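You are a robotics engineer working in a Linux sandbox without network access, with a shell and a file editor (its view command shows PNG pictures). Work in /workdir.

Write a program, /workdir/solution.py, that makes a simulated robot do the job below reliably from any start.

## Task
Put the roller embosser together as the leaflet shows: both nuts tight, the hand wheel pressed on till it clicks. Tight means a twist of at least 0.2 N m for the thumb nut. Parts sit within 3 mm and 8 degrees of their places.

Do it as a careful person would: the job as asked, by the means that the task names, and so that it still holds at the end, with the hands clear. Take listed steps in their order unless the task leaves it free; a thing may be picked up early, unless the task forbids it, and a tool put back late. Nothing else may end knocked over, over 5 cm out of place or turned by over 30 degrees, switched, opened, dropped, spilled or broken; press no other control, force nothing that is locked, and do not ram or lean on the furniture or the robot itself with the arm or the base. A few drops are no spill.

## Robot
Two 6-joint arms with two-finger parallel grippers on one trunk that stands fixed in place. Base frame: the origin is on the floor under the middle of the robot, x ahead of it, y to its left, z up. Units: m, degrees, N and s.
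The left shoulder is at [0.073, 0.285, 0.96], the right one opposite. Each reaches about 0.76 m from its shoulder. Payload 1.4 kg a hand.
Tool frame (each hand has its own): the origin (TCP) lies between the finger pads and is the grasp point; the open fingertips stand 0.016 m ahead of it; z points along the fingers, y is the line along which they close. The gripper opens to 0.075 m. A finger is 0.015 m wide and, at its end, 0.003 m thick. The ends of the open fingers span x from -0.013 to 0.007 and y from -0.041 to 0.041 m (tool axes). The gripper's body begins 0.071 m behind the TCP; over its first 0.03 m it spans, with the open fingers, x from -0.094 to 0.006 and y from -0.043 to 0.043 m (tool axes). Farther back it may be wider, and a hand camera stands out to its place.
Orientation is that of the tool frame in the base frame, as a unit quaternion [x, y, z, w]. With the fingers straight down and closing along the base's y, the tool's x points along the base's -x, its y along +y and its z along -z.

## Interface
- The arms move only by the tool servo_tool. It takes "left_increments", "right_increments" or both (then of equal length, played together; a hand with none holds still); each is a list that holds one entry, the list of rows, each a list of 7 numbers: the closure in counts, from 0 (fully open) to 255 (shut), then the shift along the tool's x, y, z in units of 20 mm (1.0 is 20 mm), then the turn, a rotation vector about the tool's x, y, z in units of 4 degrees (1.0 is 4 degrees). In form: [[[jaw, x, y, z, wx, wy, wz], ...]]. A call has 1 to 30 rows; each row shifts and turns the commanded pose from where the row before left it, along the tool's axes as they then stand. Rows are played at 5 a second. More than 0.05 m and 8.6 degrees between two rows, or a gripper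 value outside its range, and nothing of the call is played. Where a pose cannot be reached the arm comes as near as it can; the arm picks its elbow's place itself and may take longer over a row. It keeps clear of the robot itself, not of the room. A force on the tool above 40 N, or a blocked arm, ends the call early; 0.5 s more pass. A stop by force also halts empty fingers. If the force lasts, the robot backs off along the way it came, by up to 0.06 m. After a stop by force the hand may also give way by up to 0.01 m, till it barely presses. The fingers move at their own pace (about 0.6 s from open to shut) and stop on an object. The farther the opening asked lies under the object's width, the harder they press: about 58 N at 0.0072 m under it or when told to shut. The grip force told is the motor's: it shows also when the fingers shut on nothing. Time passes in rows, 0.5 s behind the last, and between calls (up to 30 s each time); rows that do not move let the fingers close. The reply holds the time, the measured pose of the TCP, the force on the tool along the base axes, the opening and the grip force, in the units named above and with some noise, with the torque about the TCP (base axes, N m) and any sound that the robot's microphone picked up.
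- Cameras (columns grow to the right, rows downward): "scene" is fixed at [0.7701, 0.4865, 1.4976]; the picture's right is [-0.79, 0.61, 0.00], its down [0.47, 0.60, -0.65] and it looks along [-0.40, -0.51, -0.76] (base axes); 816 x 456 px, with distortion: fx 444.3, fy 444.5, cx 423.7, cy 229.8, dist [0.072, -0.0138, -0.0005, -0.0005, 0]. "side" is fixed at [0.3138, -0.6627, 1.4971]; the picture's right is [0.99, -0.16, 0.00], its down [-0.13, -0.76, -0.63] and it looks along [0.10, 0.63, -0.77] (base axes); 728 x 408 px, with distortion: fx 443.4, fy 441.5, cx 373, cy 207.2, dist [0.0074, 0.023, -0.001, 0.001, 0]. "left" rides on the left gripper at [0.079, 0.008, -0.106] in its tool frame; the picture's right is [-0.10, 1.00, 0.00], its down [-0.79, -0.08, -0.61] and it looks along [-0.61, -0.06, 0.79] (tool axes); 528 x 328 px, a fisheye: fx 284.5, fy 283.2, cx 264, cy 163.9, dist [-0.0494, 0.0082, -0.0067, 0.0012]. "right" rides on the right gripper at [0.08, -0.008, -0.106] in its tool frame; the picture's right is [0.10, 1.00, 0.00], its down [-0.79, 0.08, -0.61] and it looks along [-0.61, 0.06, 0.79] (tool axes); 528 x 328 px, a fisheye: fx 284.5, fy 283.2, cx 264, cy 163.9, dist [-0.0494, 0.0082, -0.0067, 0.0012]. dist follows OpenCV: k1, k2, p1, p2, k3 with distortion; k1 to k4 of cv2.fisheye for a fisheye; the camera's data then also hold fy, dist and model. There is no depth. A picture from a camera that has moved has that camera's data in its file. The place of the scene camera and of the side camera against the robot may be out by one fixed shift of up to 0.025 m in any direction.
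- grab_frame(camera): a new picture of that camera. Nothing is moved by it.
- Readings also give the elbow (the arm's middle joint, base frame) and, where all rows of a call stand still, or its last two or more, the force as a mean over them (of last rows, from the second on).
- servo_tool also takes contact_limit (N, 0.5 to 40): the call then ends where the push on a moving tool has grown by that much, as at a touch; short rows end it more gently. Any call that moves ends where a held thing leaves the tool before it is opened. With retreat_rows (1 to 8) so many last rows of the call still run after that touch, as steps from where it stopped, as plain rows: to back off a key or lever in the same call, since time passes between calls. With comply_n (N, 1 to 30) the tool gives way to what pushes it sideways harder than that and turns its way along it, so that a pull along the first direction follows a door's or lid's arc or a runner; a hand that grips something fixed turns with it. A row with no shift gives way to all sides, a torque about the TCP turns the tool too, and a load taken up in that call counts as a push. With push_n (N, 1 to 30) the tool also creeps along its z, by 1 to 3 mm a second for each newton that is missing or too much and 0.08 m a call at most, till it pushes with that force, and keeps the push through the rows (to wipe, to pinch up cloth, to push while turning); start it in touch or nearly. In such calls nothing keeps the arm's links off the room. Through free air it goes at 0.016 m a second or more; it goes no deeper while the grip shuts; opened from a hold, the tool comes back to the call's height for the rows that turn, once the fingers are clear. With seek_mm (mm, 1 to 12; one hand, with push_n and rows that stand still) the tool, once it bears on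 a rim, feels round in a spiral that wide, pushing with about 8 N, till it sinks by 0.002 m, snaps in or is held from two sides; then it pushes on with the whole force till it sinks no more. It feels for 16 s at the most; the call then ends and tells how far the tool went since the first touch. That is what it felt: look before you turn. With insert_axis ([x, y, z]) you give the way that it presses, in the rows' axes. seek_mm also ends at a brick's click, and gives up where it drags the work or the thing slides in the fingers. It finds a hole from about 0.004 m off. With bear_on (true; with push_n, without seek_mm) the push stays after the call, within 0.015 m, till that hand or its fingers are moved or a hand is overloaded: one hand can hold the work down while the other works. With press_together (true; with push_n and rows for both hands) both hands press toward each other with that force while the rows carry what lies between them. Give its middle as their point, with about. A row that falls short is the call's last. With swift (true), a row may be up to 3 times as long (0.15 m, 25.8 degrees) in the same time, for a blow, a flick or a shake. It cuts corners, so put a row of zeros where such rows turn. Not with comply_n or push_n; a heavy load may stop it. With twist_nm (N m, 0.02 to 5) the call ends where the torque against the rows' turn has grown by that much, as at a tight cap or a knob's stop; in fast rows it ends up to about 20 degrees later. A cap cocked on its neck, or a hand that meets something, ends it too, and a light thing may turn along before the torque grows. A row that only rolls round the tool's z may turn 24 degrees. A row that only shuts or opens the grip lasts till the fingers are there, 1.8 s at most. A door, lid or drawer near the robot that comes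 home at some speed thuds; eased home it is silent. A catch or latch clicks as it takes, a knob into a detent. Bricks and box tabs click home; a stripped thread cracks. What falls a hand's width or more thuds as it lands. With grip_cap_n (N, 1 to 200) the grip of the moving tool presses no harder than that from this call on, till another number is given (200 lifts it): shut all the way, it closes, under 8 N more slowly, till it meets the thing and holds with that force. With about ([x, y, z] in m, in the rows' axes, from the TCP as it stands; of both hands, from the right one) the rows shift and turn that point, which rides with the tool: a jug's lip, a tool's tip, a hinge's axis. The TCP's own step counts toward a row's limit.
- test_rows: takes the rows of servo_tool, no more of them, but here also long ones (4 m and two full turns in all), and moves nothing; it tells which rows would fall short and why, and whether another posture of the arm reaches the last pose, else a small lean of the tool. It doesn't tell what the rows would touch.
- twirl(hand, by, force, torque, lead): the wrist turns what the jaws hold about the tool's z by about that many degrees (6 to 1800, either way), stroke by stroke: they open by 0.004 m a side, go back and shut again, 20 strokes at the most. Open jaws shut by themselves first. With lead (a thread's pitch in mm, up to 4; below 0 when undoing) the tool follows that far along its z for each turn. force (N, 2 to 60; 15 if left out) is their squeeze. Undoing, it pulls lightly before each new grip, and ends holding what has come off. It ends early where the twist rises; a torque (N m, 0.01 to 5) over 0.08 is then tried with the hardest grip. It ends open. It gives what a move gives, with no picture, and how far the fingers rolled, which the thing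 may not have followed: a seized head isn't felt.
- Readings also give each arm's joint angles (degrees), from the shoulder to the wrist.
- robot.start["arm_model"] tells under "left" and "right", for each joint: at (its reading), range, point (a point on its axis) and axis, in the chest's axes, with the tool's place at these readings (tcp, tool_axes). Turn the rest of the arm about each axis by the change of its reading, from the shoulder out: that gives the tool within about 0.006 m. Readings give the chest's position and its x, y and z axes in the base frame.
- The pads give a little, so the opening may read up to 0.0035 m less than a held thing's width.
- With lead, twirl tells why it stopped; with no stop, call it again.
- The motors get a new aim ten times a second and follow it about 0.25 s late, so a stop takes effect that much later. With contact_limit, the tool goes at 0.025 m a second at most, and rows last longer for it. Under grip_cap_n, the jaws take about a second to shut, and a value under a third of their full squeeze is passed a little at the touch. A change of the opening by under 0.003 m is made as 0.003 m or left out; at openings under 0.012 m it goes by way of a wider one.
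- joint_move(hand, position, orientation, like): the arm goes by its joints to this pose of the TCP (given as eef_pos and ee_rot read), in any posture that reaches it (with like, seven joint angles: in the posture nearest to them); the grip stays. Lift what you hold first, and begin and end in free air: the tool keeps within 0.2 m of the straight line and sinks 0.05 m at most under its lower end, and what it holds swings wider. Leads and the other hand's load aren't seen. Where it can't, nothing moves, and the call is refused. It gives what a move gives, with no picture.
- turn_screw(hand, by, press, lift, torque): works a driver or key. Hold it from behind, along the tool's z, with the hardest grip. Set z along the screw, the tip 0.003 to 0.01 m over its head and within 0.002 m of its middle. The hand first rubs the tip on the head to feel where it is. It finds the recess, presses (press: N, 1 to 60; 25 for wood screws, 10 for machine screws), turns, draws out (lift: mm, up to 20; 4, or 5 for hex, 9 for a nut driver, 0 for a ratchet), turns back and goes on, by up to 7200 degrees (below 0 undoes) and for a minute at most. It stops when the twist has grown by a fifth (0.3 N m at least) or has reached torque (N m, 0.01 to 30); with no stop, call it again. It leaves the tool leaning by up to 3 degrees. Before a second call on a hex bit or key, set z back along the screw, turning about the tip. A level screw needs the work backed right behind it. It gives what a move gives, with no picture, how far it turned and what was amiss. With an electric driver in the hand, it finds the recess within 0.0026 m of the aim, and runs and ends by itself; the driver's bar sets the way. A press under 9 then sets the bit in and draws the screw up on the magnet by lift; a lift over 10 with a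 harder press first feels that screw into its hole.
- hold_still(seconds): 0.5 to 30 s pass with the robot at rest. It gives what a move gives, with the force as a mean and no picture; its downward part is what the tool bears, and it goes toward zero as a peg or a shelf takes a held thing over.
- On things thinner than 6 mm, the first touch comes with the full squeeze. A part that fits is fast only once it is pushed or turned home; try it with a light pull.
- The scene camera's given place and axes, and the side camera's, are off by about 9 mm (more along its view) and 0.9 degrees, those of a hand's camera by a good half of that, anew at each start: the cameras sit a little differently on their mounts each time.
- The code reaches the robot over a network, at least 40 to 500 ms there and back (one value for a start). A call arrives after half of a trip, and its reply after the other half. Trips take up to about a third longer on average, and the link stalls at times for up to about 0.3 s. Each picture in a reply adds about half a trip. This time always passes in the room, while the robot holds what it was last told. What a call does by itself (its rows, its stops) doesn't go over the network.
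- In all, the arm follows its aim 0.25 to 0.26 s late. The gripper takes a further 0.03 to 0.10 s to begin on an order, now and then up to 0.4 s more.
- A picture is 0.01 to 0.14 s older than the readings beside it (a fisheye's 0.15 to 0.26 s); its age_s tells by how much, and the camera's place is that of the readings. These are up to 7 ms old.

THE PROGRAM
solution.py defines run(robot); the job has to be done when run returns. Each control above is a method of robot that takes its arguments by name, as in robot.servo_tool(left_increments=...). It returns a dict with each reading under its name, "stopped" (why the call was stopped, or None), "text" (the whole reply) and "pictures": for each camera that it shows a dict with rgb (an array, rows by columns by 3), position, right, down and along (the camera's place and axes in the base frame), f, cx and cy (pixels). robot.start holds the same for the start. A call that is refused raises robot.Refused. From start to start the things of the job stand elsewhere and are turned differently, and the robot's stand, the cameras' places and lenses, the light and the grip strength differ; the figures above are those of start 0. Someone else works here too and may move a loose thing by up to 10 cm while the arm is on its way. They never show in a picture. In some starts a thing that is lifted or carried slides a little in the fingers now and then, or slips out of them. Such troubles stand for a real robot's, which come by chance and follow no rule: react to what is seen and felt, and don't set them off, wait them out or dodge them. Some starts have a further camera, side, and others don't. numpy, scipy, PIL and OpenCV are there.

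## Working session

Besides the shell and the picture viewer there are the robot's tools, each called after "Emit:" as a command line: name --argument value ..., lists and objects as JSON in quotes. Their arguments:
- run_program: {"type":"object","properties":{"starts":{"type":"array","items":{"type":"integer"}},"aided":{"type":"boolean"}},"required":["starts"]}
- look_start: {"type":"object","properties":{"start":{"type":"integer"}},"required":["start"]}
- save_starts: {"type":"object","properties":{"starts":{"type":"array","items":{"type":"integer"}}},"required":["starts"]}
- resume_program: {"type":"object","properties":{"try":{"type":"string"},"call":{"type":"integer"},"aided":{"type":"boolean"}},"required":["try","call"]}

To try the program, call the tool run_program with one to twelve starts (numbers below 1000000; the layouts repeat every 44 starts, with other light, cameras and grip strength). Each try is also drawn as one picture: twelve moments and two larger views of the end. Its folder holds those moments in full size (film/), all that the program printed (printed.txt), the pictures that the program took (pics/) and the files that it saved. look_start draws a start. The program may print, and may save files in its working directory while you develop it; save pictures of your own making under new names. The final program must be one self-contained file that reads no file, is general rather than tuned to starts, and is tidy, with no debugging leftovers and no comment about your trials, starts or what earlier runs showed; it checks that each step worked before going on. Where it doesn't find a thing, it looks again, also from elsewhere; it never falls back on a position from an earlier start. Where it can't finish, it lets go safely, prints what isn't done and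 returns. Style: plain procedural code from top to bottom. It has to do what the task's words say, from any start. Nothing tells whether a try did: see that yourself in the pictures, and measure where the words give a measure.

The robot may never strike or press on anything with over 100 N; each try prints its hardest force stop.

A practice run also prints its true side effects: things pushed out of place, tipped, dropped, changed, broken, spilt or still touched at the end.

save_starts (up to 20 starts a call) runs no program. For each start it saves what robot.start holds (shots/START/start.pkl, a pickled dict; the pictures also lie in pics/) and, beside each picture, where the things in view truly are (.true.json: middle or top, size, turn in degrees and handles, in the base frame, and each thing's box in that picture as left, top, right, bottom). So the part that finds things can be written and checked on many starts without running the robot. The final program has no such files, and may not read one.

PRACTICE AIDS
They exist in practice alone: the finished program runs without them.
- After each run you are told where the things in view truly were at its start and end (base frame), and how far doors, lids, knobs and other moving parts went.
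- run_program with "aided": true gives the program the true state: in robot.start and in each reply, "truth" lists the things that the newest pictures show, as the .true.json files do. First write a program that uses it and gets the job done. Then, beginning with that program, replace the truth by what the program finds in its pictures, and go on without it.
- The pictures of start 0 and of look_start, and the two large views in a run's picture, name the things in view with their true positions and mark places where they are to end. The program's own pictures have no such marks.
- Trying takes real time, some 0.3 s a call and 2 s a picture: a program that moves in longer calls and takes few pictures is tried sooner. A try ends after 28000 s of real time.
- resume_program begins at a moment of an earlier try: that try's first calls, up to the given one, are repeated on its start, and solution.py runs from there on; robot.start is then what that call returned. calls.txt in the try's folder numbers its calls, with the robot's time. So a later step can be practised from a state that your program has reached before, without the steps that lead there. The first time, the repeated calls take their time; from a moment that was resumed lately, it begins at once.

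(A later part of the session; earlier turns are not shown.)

```bash
cd /workdir && ls src tools && wc -l src/*.py && cat src/a_geom.py src/b_track.py src/c_arm.py
```

```text
src:
a_geom.py
b_track.py
c_arm.py
d_parts.py
e_fit.py
f_find.py
g_detect.py
h_robot.py
j_survey.py
k_plan.py
l_handle.py
m_frame.py
m_seat.py
n_check.py
n_nuts.py
o_wheel.py
p_build.py

tools:
__pycache__
cam.py
crop.py
dev.py
dev2.py
ed.py
hooks.py
lib.py
live.py
off.py
sheet.py
summ.sh
truth.py
vw.py
   189 src/a_geom.py
   102 src/b_track.py
    93 src/c_arm.py
   103 src/d_parts.py
   188 src/e_fit.py
    93 src/f_find.py
   266 src/g_detect.py
   199 src/h_robot.py
   156 src/j_survey.py
   312 src/k_plan.py
   187 src/l_handle.py
   153 src/m_frame.py
   159 src/m_seat.py
    74 src/n_check.py
    90 src/n_nuts.py
    46 src/o_wheel.py
    84 src/p_build.py
  2494 total
import cv2
import numpy as np
from scipy.optimize import least_squares
from scipy.spatial import ConvexHull
from scipy.spatial.transform import Rotation

MM = 0.001
BEVEL = 0.8 * MM
X, Y, Z = np.eye(3)


# ---------------------------------------------------------------- poses (4 x 4 matrices)

def pose(rotation=None, position=(0, 0, 0)):
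    result = np.eye(4)
    if rotation is not None:
        result[:3, :3] = rotation
    result[:3, 3] = position
    return result


def shift(x=0.0, y=0.0, z=0.0):
    return pose(None, (x, y, z))


def spin(rotation_vector):
    return cv2.Rodrigues(np.asarray(rotation_vector, float))[0]


def turn(axis, degrees):
    return pose(spin(np.asarray(axis) * np.radians(degrees)))


def spin_of(rotation):
    return Rotation.from_matrix(rotation[:3, :3]).as_rotvec()


def inverse(a):
    return pose(a[:3, :3].T, -a[:3, :3].T @ a[:3, 3])


def apply(a, points):
    return np.asarray(points) @ a[:3, :3].T + a[:3, 3]


def unit(vectors):
    return vectors / np.maximum(np.linalg.norm(vectors, axis=-1, keepdims=True), 1e-12)


def nudged(a, step, pivot=None):
    """Pose a, shifted by step[:3] and turned by step[3:] about the pivot (its own origin by default)."""
    pivot = a[:3, 3] if pivot is None else pivot
    rotation = spin(step[3:6])
    return pose(rotation @ a[:3, :3], pivot + rotation @ (a[:3, 3] - pivot) + step[:3])


def gap(a, b, pivot=None):
    """The step that takes pose a to pose b, as nudged takes it."""
    pivot = a[:3, 3] if pivot is None else pivot
    change = b @ inverse(a)
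    return np.r_[apply(change, pivot) - pivot, spin_of(change)]


def apart(a, b):
    """Distance (m) and angle (degrees) between two poses."""
    step = gap(a, b)
    return np.linalg.norm(step[:3]), np.degrees(np.linalg.norm(step[3:]))


def angle_between(u, v):
    return np.degrees(np.arccos(np.clip(unit(u) @ unit(v), -1, 1)))


def heading(vector):
    return np.degrees(np.arctan2(vector[1], vector[0]))


def skew(v):
    return np.array([[0, -v[2], v[1]], [v[2], 0, -v[0]], [-v[1], v[0], 0.0]])


# ---------------------------------------------------------------- shapes made of boxes and rods

def hull_planes(corners):
    return np.unique(ConvexHull(corners).equations.round(7), axis=0)


def distance_to(pieces, points):
    """How far (at least) each point is from the nearest of the convex pieces; below 0 inside one."""
    return np.min([(points @ planes[:, :3].T + planes[:, 3]).max(-1) for planes in pieces], axis=0)


def blocked(pieces, points, eye, margin=-0.12 * MM, spared=0.0):
    """Which points have a convex piece, grown by the margin, between them and the eye and not just next to them."""
    found = np.zeros(len(points), bool)
    least = spared / np.linalg.norm(points - eye, axis=1)
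    for planes in pieces:
        start = planes[:, :3] @ points.T + (planes[:, 3:] - margin)
        slope = (planes[:, :3] @ eye + planes[:, 3] - margin)[:, None] - start
        slope[np.abs(slope) < 1e-12] = 1e-12
        where = -start / slope
        found |= np.maximum(np.where(slope < 0, where, 0).max(0), least) < np.where(slope > 0, where, 1).min(0)
    return found


def circle(axis, centre, radius, count):
    """Points on a circle round a coordinate axis, and their tangents."""
    u, v = np.eye(3)[(axis + 1) % 3], np.eye(3)[(axis + 2) % 3]
    angles = (np.arange(count)[:, None] + 0.5) * 2 * np.pi / count
    return centre + radius * (np.cos(angles) * u + np.sin(angles) * v), np.cos(angles) * v - np.sin(angles) * u


def spaced(low, high, step):
    count = max(1, int(round((high - low) / step)))
    return low + (np.arange(count) + 0.5) * (high - low) / count


def make_shape(boxes=(), rods=(), holes=(), step=1.0):
    """Boxes (x0, x1, y0, y1, z0, z1), rods (axis, start, length, radius), holes (axis, centre, radius), in mm."""
    boxes = [np.sort(np.reshape(box, (3, 2)) * MM, axis=1) for box in boxes]
    rods = [(axis, np.array(start) * MM, length * MM, radius * MM) for axis, start, length, radius in rods]
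    step *= MM
    corners = [np.stack(np.meshgrid(*box), -1).reshape(-1, 3) for box in boxes]
    corners += [np.vstack([circle(axis, start + end * np.eye(3)[axis], radius, 16 + int(radius / MM))[0] for end in (0, length)])
                for axis, start, length, radius in rods]
    pieces = [hull_planes(c) for c in corners]
    points, tangents, asides, skin, normals = [], [], [], [], []
    for box in boxes:
        for axis in range(3):
            u, v = (axis + 1) % 3, (axis + 2) % 3
            for a in box[u]:
                for b in box[v]:
                    line = np.zeros((len(spaced(*box[axis], step)), 3))
                    line[:, axis], line[:, u], line[:, v] = spaced(*box[axis], step), a, b
                    points.append(line)
                    tangents.append(np.eye(3)[[axis] * len(line)])
                    asides.append(np.eye(3)[[u] * len(line)])
            for side, outward in zip(box[axis], (-1, 1)):
                grid = np.stack(np.meshgrid(spaced(*box[u], 2 * step), spaced(*box[v], 2 * step)), -1).reshape(-1, 2)
                face = np.full((len(grid), 3), side)
                face[:, [u, v]] = grid
                skin.append(face)
                normals.append(outward * np.eye(3)[[axis] * len(face)])
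    for axis, start, length, radius in rods:
        along = np.eye(3)[axis]
        for end, outward in ((0, -1), (length, 1)):
            ring, tangent = circle(axis, start + end * along, radius, max(12, int(6.3 * radius / step)))
            points.append(ring)
            tangents.append(tangent)
            asides.append(np.tile(along, (len(ring), 1)))
            for share in (0.5, 0.8):
                skin.append(circle(axis, start + end * along, share * radius, max(6, int(2 * radius / step)))[0])
                normals.append(np.tile(outward * along, (len(skin[-1]), 1)))
        for place in spaced(0, length, 2 * step):
            ring, tangent = circle(axis, start + place * along, radius, max(8, int(3 * radius / step)))
            skin.append(ring)
            normals.append(np.cross(tangent, along))
    points, tangents, asides = np.vstack(points), np.vstack(tangents), np.vstack(asides)
    across = np.cross(tangents, asides)
    quarters = np.array([a * asides + b * across for a in (-1, 1) for b in (-1, 1)])
    filled = np.array([distance_to(pieces, points + 0.25 * MM * quarter) < 0 for quarter in quarters])
    outward = -(quarters * filled[:, :, None]).sum(0) * (filled.sum(0) == 1)[:, None]
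    points, tangents, outward = [values[filled.sum(0) % 2 == 1] for values in (points, tangents, outward)]
    for axis, centre, radius in holes:
        ring, tangent = circle(axis, np.array(centre) * MM, radius * MM, 20)
        points, tangents, outward = np.vstack([points, ring]), np.vstack([tangents, tangent]), np.vstack([outward, 0 * ring])
    skin, normals = np.vstack(skin), np.vstack(normals)
    bare = distance_to(pieces, skin + 0.3 * MM * normals) > 0
    return {"pieces": pieces, "points": points, "tangents": tangents, "outward": outward, "rods": rods, "step": step,
            "corners": np.vstack(corners), "radius": np.linalg.norm(np.vstack(corners), axis=1).max(), "skin": skin[bare], "normals": normals[bare]}


def outline(shape, eye):
    """Points and tangents on those edges of a shape that are seen from the eye (all in the shape's frame)."""
    points, tangents = [shape["points"]], [shape["tangents"]]
    for axis, start, length, radius in shape["rods"]:
        along = np.eye(3)[axis]
        toward = (eye - start) * (1 - along)
        sine = min(radius / max(np.linalg.norm(toward), 1e-9), 1.0)
        for side in (-1, 1):
            offset = radius * (sine * unit(toward) + side * np.sqrt(1 - sine ** 2) * np.cross(along, unit(toward)))
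            points.append(start + offset + spaced(0, length, shape["step"])[:, None] * along)
            tangents.append(np.tile(along, (len(points[-1]), 1)))
    points, tangents = np.vstack(points), np.vstack(tangents)
    seen = ~blocked(shape["pieces"], points, eye)
    sideways = unit(np.cross(shape["tangents"], eye - shape["points"]))
    reach = (sideways * shape["outward"]).sum(1, keepdims=True)
    points[:len(reach)] -= BEVEL * sideways * np.sign(reach) * np.maximum(np.abs(reach) - 1, 0.29 * np.abs(reach))
    return points[seen], tangents[seen]


# ---------------------------------------------------------------- pictures

def project(lens, points, with_slope=False):
    """Pixels of points given in the frame of a fisheye camera, and optionally d(pixel) / d(point)."""
    x, y, z = points[:, 0], points[:, 1], points[:, 2]
    radius = np.maximum(np.hypot(x, y), 1e-9)
    angle = np.minimum(np.arctan2(radius, z), 1.35)
    k = lens["dist"]
    a2 = angle ** 2
    scale = angle * (1 + a2 * (k[0] + a2 * (k[1] + a2 * (k[2] + a2 * k[3])))) / radius
    focal = np.array([lens["f"], lens["fy"]])
    pixels = points[:, :2] * scale[:, None] * focal + [lens["cx"], lens["cy"]]
    if not with_slope:
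        return pixels
    growth = (1 + a2 * (3 * k[0] + a2 * (5 * k[1] + a2 * (7 * k[2] + a2 * 9 * k[3])))) / (radius ** 2 + z ** 2)
    outward = points[:, :2] / radius[:, None]
    slope = np.zeros((len(points), 2, 3))
    slope[:, :, :2] = scale[:, None, None] * np.eye(2) + (growth * z - scale)[:, None, None] * outward[:, :, None] * outward[:, None, :]
    slope[:, :, 2] = -(growth * radius)[:, None] * outward
    return pixels, slope * focal[:, None]


def sight_lines(lens, pixels):
    """Unit directions, in the camera's frame, of the given pixels."""
    flat = (np.reshape(pixels, (-1, 2)) - [lens["cx"], lens["cy"]]) / [lens["f"], lens["fy"]]
    bent = np.maximum(np.linalg.norm(flat, axis=1), 1e-9)
    angles = np.linspace(0, 1.35, 300)
    table = angles * np.polyval(np.r_[lens["dist"][3::-1], 1], angles ** 2)
    angle = np.interp(bent, table, angles)
    return np.c_[flat * (np.sin(angle) / bent)[:, None], np.cos(angle)]


def sample(image, pixels):
    """The image's values at an array of (column, row) places."""
    flat = np.reshape(pixels, (-1, 2)).astype(np.float32)
    padded = np.resize(flat, ((len(flat) // 1024 + 1) * 1024, 2)).reshape(-1, 1024, 2)
    values = cv2.remap(image, padded, None, cv2.INTER_LINEAR, borderMode=cv2.BORDER_REPLICATE)
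    return values.reshape((-1,) + image.shape[2:])[:len(flat)].reshape(pixels.shape[:-1] + image.shape[2:])


def in_picture(view, pixels, border=3):
    rows, columns = view["rgb"].shape[:2]
    return (pixels > border).all(-1) & (pixels < [columns - 1 - border, rows - 1 - border]).all(-1)


def edge_images(rgb):
    """A picture's colour gradients, and the gain that brings their grain to the size 1."""
    light = rgb.astype(np.float32) / 255
    smooth = cv2.GaussianBlur(light ** 1.35, (0, 0), 0.7)
    gradients = np.dstack([cv2.Scharr(smooth, -1, 1, 0), cv2.Scharr(smooth, -1, 0, 1)])
    gain = (cv2.GaussianBlur(light.max(2), (0, 0), 1.5) + 0.05) ** -0.85
    grain = max(np.median((np.linalg.norm(gradients, axis=2) * gain)[light.max(2) >= min(0.15, light.max())]), 0.2)
    return {"gradients": (gradients * 2000).astype(np.int16), "gain": gain / grain / 2000, "lines": None}


def given_pose(picture):
    axes = np.array([picture["right"], picture["down"], picture["along"]]).T
    return pose(Rotation.from_matrix(axes).as_matrix(), picture["position"])


def line_field(view, blur):
    """For each pixel, the doubled direction of the edge there, as long as the edge is clear (0 to 1)."""
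    if view["lines"] is None:
        scaled = view["gradients"] * view["gain"][:, :, None]
        dx, dy = scaled[:, :, :3], scaled[:, :, 3:]
        xx, yy, xy = (dx * dx).sum(2), (dy * dy).sum(2), (dx * dy).sum(2)
        view["lines"] = np.dstack([xx - yy, 2 * xy]) / (xx + yy + 12)[:, :, None]
    return cv2.GaussianBlur(view["lines"], (0, 0), blur)


def drawn_edges(view, in_camera, points, tangents, step):
    """Edge points as a view shows them: places in the camera's frame, pixels, normals and lengths in pixels."""
    points, tangents = apply(in_camera, points), tangents @ in_camera[:3, :3].T
    pixels, slope = project(view["lens"], points, True)
    along = np.einsum("nij,nj->ni", slope, tangents)
    length = np.linalg.norm(along, axis=1)
    keep = in_picture(view, pixels) & (length * np.linalg.norm(points, axis=1) > 0.15 * view["lens"]["f"]) & (points[:, 2] > 0.01)
    normals = unit(along[keep][:, ::-1] * [1, -1])
    return {"points": points[keep], "pixels": pixels[keep], "normals": normals, "length": np.minimum(length[keep] * step, 4.0),
            "drift": slope[keep], "slope": np.einsum("ni,nij->nj", normals, slope[keep])}


def match_edges(view, edges, reach):
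    """For each edge point, how far along its normal the picture's edge lies (pixels), and how sure that is."""
    offsets = np.arange(-reach - 1, reach + 1.01, 0.5)
    normals = edges["normals"][:, None, :]
    places = edges["pixels"][:, None, :] + offsets[:, None] * normals
    aside = 0.6 * normals[..., ::-1] * [1, -1]
    gradients = sample(view["gradients"], places + aside) / np.float32(2) + sample(view["gradients"], places - aside) / np.float32(2)
    dx, dy = gradients[..., :3], gradients[..., 3:]
    nx, ny = normals[..., :1].astype(np.float32), normals[..., 1:].astype(np.float32)
    across, along = np.linalg.norm(dx * nx + dy * ny, axis=2), np.linalg.norm(dx * ny - dy * nx, axis=2)
    left, middle, right = across[:, :-2], across[:, 1:-1], across[:, 2:]
    strength = middle * sample(view["gain"], places[:, 1:-1])
    peak = (middle >= left) & (middle > right) & (middle > 1.8 * along[:, 1:-1]) & (strength > 1.3)
    sure = peak * strength ** 2 / (strength ** 2 + 16)
    best = np.argmax(sure * np.exp(-0.5 * (offsets[1:-1] / (0.6 * reach)) ** 2), axis=1)
    pick = np.arange(len(best)), best
    bend = np.minimum(left[pick] - 2 * middle[pick] + right[pick], -1e-6)
    return offsets[1:-1][best] + np.clip(0.25 * (left[pick] - right[pick]) / bend, -0.3, 0.3), sure[pick]


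# ---------------------------------------------------------------- the arms' kinematics

DOWN = np.diag([-1.0, 1.0, -1.0])
SHOULDER_OUT, UPPER_ARM, WRIST = 0.020, 0.264, 0.074
FOREARM, FOREARM_KINK = np.hypot(0.245, 0.060), np.arctan2(0.060, 0.245)
HAND = np.array([0.044, 0.0, 0.1663])
# Joints: swing, shoulder, elbow, wrist pitch, wrist yaw, roll.
JOINT_LOW = np.radians([-110, -40, 36, -84, -80, -114])
JOINT_HIGH = np.radians([110, 110, 168, 84, 80, 114])
# An arm's error: offsets of the six joints, sag of shoulder, elbow and wrist, shift and tilt of its base.
USUAL_ERROR = np.r_[np.zeros(6), np.radians([0.5, 0, 1.2]), np.zeros(3), np.radians([0, -0.8])]
ERROR_SPREAD = np.r_[np.radians([0.6, 0.7, 0.8, 3.5, 2, 3, 0.5, 1.2, 0.8]), 0.03, 0.01, 0.01, np.radians([0.3, 0.5])]


def tool_at(arm, joints):
    """Tool poses for joint angles (one set or an array of sets)."""
    swing, shoulder, elbow, pitch, yaw, roll = np.moveaxis(np.asarray(joints, float), -1, 0)
    fore, link = shoulder + elbow - FOREARM_KINK, shoulder + elbow + pitch
    out = SHOULDER_OUT + UPPER_ARM * np.sin(shoulder) + FOREARM * np.sin(fore) + WRIST * np.sin(link)
    up = UPPER_ARM * np.cos(shoulder) + FOREARM * np.cos(fore) + WRIST * np.cos(link)
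    rotation = (Rotation.from_euler("ZYX", np.stack([swing, link - np.pi, yaw], -1))
                * Rotation.from_rotvec(-roll[..., None] * Z)).as_matrix() @ DOWN
    tools = np.zeros(np.shape(swing) + (4, 4))
    tools[..., :3, :3], tools[..., 3, 3] = rotation, 1
    tools[..., :3, 3] = arm["shoulder"] + np.stack([out * np.cos(swing), out * np.sin(swing), up], -1) + rotation @ HAND
    return tools


def joints_at(arm, tools):
    """Joint angles for tool poses; for a pose beyond the reach the elbow's angle goes on falling."""
    rotation = tools[..., :3, :3] @ DOWN
    x, y, up = np.moveaxis(tools[..., :3, 3] - tools[..., :3, :3] @ HAND - arm["shoulder"], -1, 0)
    swing = np.arctan2(y, x)
    cosine, sine = np.cos(swing)[..., None], np.sin(swing)[..., None]
    ahead = cosine * rotation[..., 0, :] + sine * rotation[..., 1, :]
    aside = cosine * rotation[..., 1, :] - sine * rotation[..., 0, :]
    link = np.pi + np.arctan2(ahead[..., 2], rotation[..., 2, 2])
    out, up = np.hypot(x, y) - SHOULDER_OUT - WRIST * np.sin(link), up - WRIST * np.cos(link)
    stretch = (out ** 2 + up ** 2 - UPPER_ARM ** 2 - FOREARM ** 2) / (2 * UPPER_ARM * FOREARM)
    bend = np.arccos(np.clip(stretch, -1, 1))
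    shoulder = np.arctan2(out, up) - np.arctan2(FOREARM * np.sin(bend), UPPER_ARM + FOREARM * np.cos(bend))
    elbow = bend + FOREARM_KINK
    return np.stack([swing, shoulder, elbow - 3 * np.maximum(stretch - 1, 0), link - shoulder - elbow,
                     -np.arcsin(np.clip(aside[..., 2], -1, 1)), -np.arctan2(aside[..., 0], aside[..., 1])], -1)


def joint_errors(error, joints):
    """What the readings of the joints miss: a fixed offset each, and sag under the arm's weight."""
    upper, fore, link = np.moveaxis(np.sin(np.cumsum(joints[..., 1:4], -1) - [0, FOREARM_KINK, 0]), -1, 0)
    sag = np.stack([upper + 0.6 * fore + 0.4 * link - 0.9, fore + 0.6 * link - 0.9, link - 0.3], -1) * error[6:9]
    return error[:6] + sag @ np.eye(6)[1:4]


def base_error(arm, error):
    return nudged(np.eye(4), np.r_[error[9:14], 0], arm["shoulder"])


def true_tool(arm, read, error=None):
    """Where the tool is when it reads so."""
    error = arm["error"] if error is None else error
    joints = joints_at(arm, read)
    return base_error(arm, error) @ tool_at(arm, joints + joint_errors(error, joints))


def read_joints(arm, tools):
    """The joint readings at which the tool truly has these poses."""
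    joints = joints_at(arm, inverse(base_error(arm, arm["error"])) @ tools)
    return joints - joint_errors(arm["error"], joints - arm["error"][:6])


def joint_room(arm, tools):
    """How far (degrees) the joint nearest to its end is from it, both as read and in truth."""
    both = np.stack([read_joints(arm, tools), joints_at(arm, tools)])
    return np.degrees(np.minimum(both - JOINT_LOW, JOINT_HIGH - both).min((0, -1)))


def tip_error(arm, error):
    read = tool_at(arm, np.radians([-120 * arm["shoulder"][1] / 3, 25, 90, 60, 0, 0]))
    return (true_tool(arm, read, error) - read)[:3, 3]


def usual_error(arm, wrist_offsets=(0, 0, 0)):
    error = USUAL_ERROR + np.r_[0, 0, 0, wrist_offsets, np.zeros(8)]
    error[9:12] = -tip_error(arm, error)
    return error


def first_error_weights(arm):
    """The errors are small, and they nearly cancel at the fingertips in the middle of the work space."""
    slopes = np.transpose([tip_error(arm, step) for step in np.eye(14) * 1e-4]) * 1e4
    return np.diag(ERROR_SPREAD ** -2.0) + slopes.T @ slopes / (4 * MM) ** 2
```

```bash
cd /workdir && cat src/d_parts.py src/h_robot.py
```

```text
# ---------------------------------------------------------------- the parts of the kit and the gripper (mm)

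AXIS_Y, SLOT_X, STUD_Y = 17.5, 80.0, 21.0
BASE_TOP, SILL, POST_TOP, STUD_TOP, PIN_TOP = 12.3, 24.0, 95.0, 111.4, 104.0
FEED_X, FEED_Y, FEED_TOP, FEED_PIN_TOP = 58.0, -34.5, 48.0, 56.5
ROLLERS, COLLAR = ("rubber", "flower"), 7 * MM
MAT_HALF, MAT_RIM, MAT_THICKNESS = np.array([150.0, 380.0]), 6.0, 9.0


def frame_shape():
    """The origin is under the middle of the base; x runs toward the hand wheel, y away from the feed plate."""
    boxes, rods = [(-94, 94, -62, 62.5, 0, BASE_TOP)], []
    for s in (-1, 1):
        boxes.append((s * 73.8, s * 86.2, AXIS_Y - 11.3, AXIS_Y + 11.3, BASE_TOP, SILL))
        boxes.append((s * 52, s * 64, FEED_Y - 11.8, FEED_Y + 11.8, BASE_TOP, FEED_TOP))
        rods.append((2, (s * FEED_X, FEED_Y, FEED_TOP), FEED_PIN_TOP - FEED_TOP, 1.9))
        for t in (-1, 1):
            boxes.append((s * 73.8, s * 86.2, AXIS_Y + t * 11.3, AXIS_Y + t * 30.1, BASE_TOP, POST_TOP))
            top, radius = (STUD_TOP, 2.8) if s == t else (PIN_TOP, 2.2)
            rods.append((2, (s * SLOT_X, AXIS_Y + t * STUD_Y, POST_TOP), top - POST_TOP, radius))
    return make_shape(boxes, rods, step=2)


def slider_shape(height, upper_groove, lower_groove):
    boxes = [(-9.5, 9.5, -5.5, 5.5, lower_groove - height / 2, height / 2 - upper_groove)]
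    for t in (-1, 1):
        boxes.append((-9.5, 9.5, t * 5.5, t * 11, -height / 2, height / 2))
        boxes += [(s * 6.5, s * 9.5, t * 11, t * 16, -height / 2, height / 2) for s in (-1, 1)]
    return make_shape(boxes)


def roller_shape(with_stub):
    rods = [(0, (-92, 0, 0), 189 if with_stub else 184, 4.9), (0, (-49.5, 0, 0), 99, 15),
            (0, (-70, 0, 0), 4.5, 7), (0, (65.5, 0, 0), 4.5, 7)]
    return make_shape([], rods + [(0, (97, 0, 0), 14, 3.8)] * with_stub, step=1.5)


SHAPES = {
    "frame": frame_shape(),
    "half": slider_shape(14, 5, 0),
    "double": slider_shape(30, 5, 5),
    "pad": slider_shape(12, 0, 0),
    "rubber": roller_shape(True),
    "flower": roller_shape(False),
    "bridge": make_shape([(-68, 68, -12, 12, -3, 3), (68, 92, -30, 30, -3, 3), (-68, -92, -30, 30, -3, 3)], [],
                         [(2, (s * SLOT_X, t * STUD_Y, z), 3.2) for s in (-1, 1) for t in (-1, 1) for z in (-3, 3)], 1.5),
    "feed": make_shape([(-66, 66, -22, 22, -5.5, -1.5), (47, 50, -22, 22, -1.5, 5.5), (-47, -50, -22, 22, -1.5, 5.5)], [],
                       [(2, (s * FEED_X, 0, z), 2.7) for s in (-1, 1) for z in (-5.5, -1.5)], 1.5),
    "nut": make_shape([], [(2, (0, 0, -5), 10, 13)], [(2, (0, 0, z), 2.8) for z in (-5, 5)]),
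    "wheel": make_shape([], [(0, (-7, 0, 0), 14, 24)], [(0, (x, 0, 0), 4) for x in (-7, 7)]),
    "mat": make_shape([np.r_[np.outer(MAT_HALF - MAT_RIM, (-1, 1)).ravel(), -0.6, 0]], step=5),
    "ground": make_shape([(-900, 900, -900, 900, -99, -MAT_THICKNESS), np.r_[np.outer(MAT_HALF, (-1, 1)).ravel(), -99, 0]], step=300),
    "rests": make_shape([(50, 112, y - 5, y + 5, 0, 8) for y in (180, 320)] + [(84, 128, y - 5, y + 5, 0, 8) for y in (-320, -220)]
                        + [(x - 3, x + 3, 215, 285, 0, 5) for x in (-111, -77, -32, 2)]
                        + [(x - 3, x + 3, -205, -175, 0, 8) for x in (6, 46)], step=3),
    "stand": make_shape([(-100, 163, -450, 450, 835, 863)], step=12),
    "leaflet": make_shape([(0, 310, -380, 140, -100, 0)], step=15),
}
LEAFLET_ON_MAT = shift(168 * MM, 0, -MAT_THICKNESS * MM) @ turn(Y, -63)
COUNTS = {"frame": 1, "bridge": 1, "rubber": 1, "flower": 1, "feed": 1, "wheel": 1, "pad": 2, "half": 4, "double": 2, "nut": 2}

# Cross sections of a finger: z, the x of its back edge, its thickness. Its front lies at x = 6.
FINGER = np.array([(16, -4.7, 2.6), (8, -13.2, 4.2), (-12, -29.8, 8.0), (-26, -45, 14.0), (-42, -94, 20.7), (-57, -94, 23)])
FINGER_CORNERS = [np.array([(x, y, z) for z, back, thickness in pair for x in (6, back) for y in (0, thickness)]) * MM
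                  for pair in (FINGER[[0, 1, 2]], FINGER[[2, 3]], FINGER[[3, 4, 5]])]
FINGER_PIECES = [hull_planes(corners) for corners in FINGER_CORNERS]
GRIPPER_BODY = make_shape([(-96, 8, -48, 48, -100, -56), (-74, -14, -30, 30, -200, -100),
                           (-14, 70, -12, 12, -114, -100), (66, 98, -22, 22, -124, -92)], step=20)


def finger_ridges():
    """Points along the four long edges of a finger and across its tip."""
    z = np.r_[16:-12:-2, -12:-58:-3]
    back, thickness = [np.interp(-z, -FINGER[:, 0], FINGER[:, k]) for k in (1, 2)]
    ridges = [np.c_[x, y, z] for x in (np.full(len(z), 6), back) for y in (np.zeros(len(z)), thickness)]
    return np.vstack(ridges + [[(x, y, 16) for x in (-2, 0.6, 3.3) for y in (0, 2.6)]]) * MM


FINGER_RIDGES = finger_ridges()


def gripper_shape(opening):
    """Convex pieces and edge points of the gripper in the tool's frame."""
    moved = [planes - np.outer(planes[:, 1], (0, 0, 0, opening / 2)) for planes in FINGER_PIECES]
    points = FINGER_RIDGES + opening / 2 * Y
    return {"pieces": moved + [planes * (1, -1, 1, 1) for planes in moved] + GRIPPER_BODY["pieces"],
            "points": np.vstack([points, points * (1, -1, 1), GRIPPER_BODY["points"], GRIPPER_BODY["corners"]])}


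def finger_edges(opening):
    """Points and tangents on the outline that the fingers show to their own camera."""
    outer = np.array([(6, 0, 16), (6, 2.6, 16), (6, 8.0, -12), (6, 19.8, -40)])
    inner = np.array([(-4.7, 0, 16), (-13.2, 0, 8), (-26.5, 0.4, -8), (-36, 0.9, -20)])
    points, tangents = [], []
    for line in (outer, inner) if opening > 0.03 else (outer,):
        for a, b in zip(line[:-1], line[1:]):
            places = spaced(0, np.linalg.norm(b - a), 0.8)
            points.append((a + places[:, None] * unit(b - a)) * MM + opening / 2 * Y)
            tangents.append(np.tile(unit(b - a), (len(places), 1)))
    points, tangents = np.vstack(points), np.vstack(tangents)
    return np.vstack([points, points * (1, -1, 1)]), np.vstack([tangents, tangents * (1, -1, 1)])


# ---------------------------------------------------------------- moving the arms

class Trouble(Exception):
    """A step can't be done; the message says why."""


class Slip(Exception):
    """The held part has left the fingers."""


def take_in(cell, reply):
    """Notes the readings of a reply. Returns whether the call ran to its end."""
    cell["reply"] = reply
    cell["clicked"] |= any(sound in reply["text"] for sound in ("snap", "click"))
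    for arm in cell["arms"]:
        hand = arm["hand"]
        arm["read"] = pose(Rotation.from_quat(reply[hand + "_ee_rot"]).as_matrix(), reply[hand + "_eef_pos"])
        arm["opening"] = reply[hand + "_grip_width"]
        if arm["held"]:
            arm["held"]["pose"] = tool_now(arm) @ arm["in hand"]
    return not reply.get("stopped")


def tool_now(arm):
    """Where the tool truly is: by the arm's error, and by what the newest picture showed beyond that."""
    return nudged(true_tool(arm, arm["read"]), arm["beyond"])


def reading_for(arm, tool):
    return tool_at(arm, read_joints(arm, nudged(tool, -arm["beyond"])))


def rows_through(arm, readings):
    steps = [inverse(a) @ b for a, b in zip([arm["aim"]] + readings, readings)]
    jaw = float(np.clip(255 * (1 - arm["asked"] / 0.075), 0, 255))
    return [[jaw] + (step[:3, 3] / 0.02).tolist() + (np.degrees(spin_of(step)) / 4).tolist() for step in steps]


def grips(arm, width):
    """Whether the shut fingers have something of this width between them."""
    return max(width - 4.2 * MM, 0.7 * MM) < arm["opening"] < width + 2 * MM


def play(cell, paths, **options):
    """Commands arms through lists of poses, given as they are to read. Returns whether it ran to the end."""
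    limits = (0.7, 25) if options.get("swift") else (0.24, 8.4)
    paths = [(arm, [step for a, b in zip([arm["aim"]] + readings, readings) for step in line(a, b, *limits)]) for arm, readings in paths]
    count = max(len(readings) for _, readings in paths)
    paths = [(arm, list(readings) + [readings[-1]] * (count - len(readings))) for arm, readings in paths]
    for first in range(0, count, 30):
        rows = {arm["hand"] + "_increments": [rows_through(arm, readings[first:first + 30])] for arm, readings in paths}
        finished = take_in(cell, cell["robot"].servo_tool(**rows, **options))
        for arm, readings in paths:
            arm["aim"] = readings[first:first + 30][-1] if finished else arm["read"]
            if arm["held"] and ("left the tool" in str(cell["reply"]["stopped"]) or not grips(arm, arm["width"])):
                arm["held"] = None
                raise Slip()
        if not finished:
            return False
    return True


def line(start, end, speed=0.1, degrees=6):
    """Poses a row apart on the straight way, at about that speed (m/s) and with at most so many degrees a row."""
    distance, angle = apart(start, end)
    count = int(max(distance / (0.2 * speed), angle / degrees)) + 1
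    return [nudged(start, gap(start, end) * (k + 1) / count) for k in range(count)]


def set_opening(cell, arm, opening, **options):
    arm["asked"] = opening
    return play(cell, [(arm, [arm["aim"]])], **options)


def take_view(cell, arm):
    reply = cell["robot"].grab_frame(camera=arm["hand"])
    return make_view(arm, reply["pictures"][arm["hand"]], arm["opening"])


def make_cell(robot):
    """The robot with its arms, the parts of the kit as far as they are known, and the fixed surroundings."""
    arms = [{"hand": hand, "held": None, "beyond": np.zeros(6)} for hand in ("left", "right")]
    cell = {"robot": robot, "arms": arms, "things": [], "grasps": {}, "clicked": False}
    take_in(cell, robot.start)
    for arm in arms:
        swing_axis = robot.start["arm_model"][arm["hand"]]["point"][0]
        arm["shoulder"] = np.array([swing_axis[0], swing_axis[1], 0]) + robot.start["chest position"][2] * Z
        arm["error"], arm["error weights"] = usual_error(arm), first_error_weights(arm)
        arm["given mount"] = arm["mount"] = inverse(arm["read"]) @ given_pose(robot.start["pictures"][arm["hand"]])
        arm["aim"], arm["asked"] = arm["read"], arm["opening"]
    cell["blank view"] = {"rgb": robot.start["pictures"]["left"]["rgb"], "lens": robot.start["pictures"]["left"]}
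    return cell


def through_joints(arm, waypoints):
    """Poses a row apart while the joints go through these sets of readings, slowly at both ends."""
    waypoints = np.vstack([joints_at(arm, arm["aim"]), waypoints])
    places = np.linspace(0, len(waypoints) - 1, 4 * len(waypoints) + 5)
    fine = np.transpose([np.interp(places, np.arange(len(waypoints)), joint) for joint in waypoints.T])
    tools = tool_at(arm, fine)
    rows = np.cumsum([0] + [max(distance / 0.044, angle / 7.6, 1e-6) for distance, angle in map(apart, tools[:-1], tools[1:])])
    paces = np.ones(int(rows[-1] + 2.2))
    paces[0] = paces[-1] = 0.4
    marks = np.cumsum(paces) / paces.sum() * rows[-1]
    return list(tool_at(arm, np.transpose([np.interp(marks, rows, joint) for joint in fine.T])))


def needed_lift(cell, arm, tool):
    """By how much the tool has to be raised for it, and what it holds, to pass safely over everything near it."""
    points = gripper_shape(arm["asked"])["points"][::3]
    if arm["held"]:
        points = np.vstack([points, apply(arm["in hand"], arm["held"]["shape"]["points"][::8])])
    points = apply(tool, points)
    on_mat = apply(inverse(cell["mat"]["pose"]), points)
    floor = np.full(len(points), 0.035 if cell["things"] else 0.125)
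    before_leaflet = (on_mat[:, 1] > -0.40) & (on_mat[:, 1] < 0.17)
    floor = np.maximum(floor, before_leaflet * np.minimum(2 * (on_mat[:, 0] - 0.158), 0.28))
    floor = np.maximum(floor, (points[:, 0] < 0.172) * (0.88 - cell["mat"]["pose"][2, 3]))
    for thing in cell["things"]:
        if thing is not arm["held"]:
            corners = thing["shape"]["corners"]
            local = apply(inverse(thing["pose"]), points * (1, 1, 0) + thing["pose"][2, 3] * Z)
            near = np.linalg.norm(local - np.clip(local, corners.min(0), corners.max(0)), axis=1) < 0.035
            floor = np.maximum(floor, near * (apply(thing["pose"], corners)[:, 2].max() - cell["mat"]["pose"][2, 3] + 0.014))
    return max((floor - on_mat[:, 2]).max(), 0.0)


def way_to(cell, arm, tool):
    """Poses a row apart: up as far as needed, over whatever lies between, and down to the tool pose."""
    start, end = joints_at(arm, tool_now(arm)), joints_at(arm, tool)
    tools = tool_at(arm, np.linspace(start, end, int(np.degrees(np.abs(end - start).max()) / 3.5) + 3))
    lifts = np.array([needed_lift(cell, arm, one) for one in tools])
    steps = np.abs(np.subtract.outer(np.arange(len(lifts)), np.arange(len(lifts))))
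    lifts = (lifts - 0.012 * np.maximum(steps - 1, 0)).max(1)
    raised = [shift(z=lift) @ tools[0] for lift in np.arange(0.015, lifts[0], 0.015)]
    raised += [shift(z=lift) @ one for lift, one in zip(lifts, tools)]
    raised += [shift(z=lift) @ tool for lift in np.arange(0, lifts[-1] + 1e-6, 0.015)[::-1]]
    return through_joints(arm, within_limits(arm, np.array(raised)))


def within_limits(arm, tools):
    """The joint readings for these poses; a pose beyond the wrist's range is tipped about the fingertips."""
    highest = JOINT_HIGH[3] - max(joint_errors(arm["error"], np.radians([0, 30, 70, 80, 0, 0]))[3], 0) + np.radians(1)
    for _ in range(6):
        joints = read_joints(arm, tools)
        tips = np.maximum(joints[:, 3] - highest, 0) + np.maximum(JOINT_LOW[2] - np.radians(2) - joints[:, 2], 0) / 2
        tools = np.array([nudged(one, np.r_[0, 0, 0, 0.6 * tip * np.sin(swing), -0.6 * tip * np.cos(swing), 0], apply(one, 0.016 * Z))
                          for one, tip, swing in zip(tools, np.minimum(tips, 0.3), joints[:, 0])])
    return np.clip(read_joints(arm, tools), JOINT_LOW - np.radians(3), JOINT_HIGH + np.radians(3))


def cut_short(arm):
    """Whether the arm is farther from its aim than it trails in free air; the robot drops what it can't reach."""
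    distance, angle = apart(arm["aim"], arm["read"])
    return distance > 0.014 or angle > 2.2


def travel(cell, arm, tool, rest=1):
    """Takes the tool to a pose over whatever lies between. Returns whether it got there."""
    for _ in range(3):
        if cut_short(arm):
            arm["aim"] = arm["read"]
        readings = way_to(cell, arm, tool)
        arm["beyond"] = np.zeros(6)
        if play(cell, [(arm, readings + readings[-1:] * rest)]) and not cut_short(arm):
            return True
    return False


def park_joints(arm):
    return np.radians([20 * np.sign(arm["shoulder"][1]), 0, 95, 76, 0, 0])


def park(cell, arm):
    tool = true_tool(arm, tool_at(arm, park_joints(arm)))
    if apart(tool_now(arm), tool)[0] > 0.02:
        travel(cell, arm, tool, 0)


def other_arm(cell, arm):
    return cell["arms"][arm is cell["arms"][0]]


def viewpoint(cell, arm, spot, distance, aside=0, tilt=-10):
    """A tool pose from which the hand's camera sees the spot above the fingers, and what that pose costs."""
    ray = arm["mount"][:3, :3] @ unit(np.array([0, -0.3, 1]))
    headings, tilts = [grid.ravel() for grid in np.meshgrid(np.arange(-90, 91, 15), np.arange(-10, 51, 5))]
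    rotations = Rotation.from_euler("ZY", np.c_[headings + heading(spot - arm["shoulder"]), -tilts], degrees=True).as_matrix() @ DOWN
    tools = np.array([pose(rotation, spot - rotation @ (arm["mount"][:3, 3] + distance * ray)) for rotation in rotations])
    costs = np.abs(tilts - tilt) + 0.4 * np.abs(headings - aside) + 30 * np.maximum(2 - joint_room(arm, tools), 0)
    costs += 3000 * np.maximum(0.16 - np.hypot(*(tools[:, :2, 3] - arm["shoulder"][:2]).T), 0)
    eyes = tools[:, :3, :3] @ arm["mount"][:3, 3] + tools[:, :3, 3]
    costs += 60 * blocked(STAND["shape"]["pieces"], eyes, spot - 0.05 * X)
    best = np.argsort(costs)[:12]
    lifts = np.array([needed_lift(cell, arm, tools[k]) for k in best])
    choice = np.argmin(costs[best] + 500 * lifts)
    return shift(z=lifts[choice]) @ tools[best[choice]], costs[best[choice]]
```

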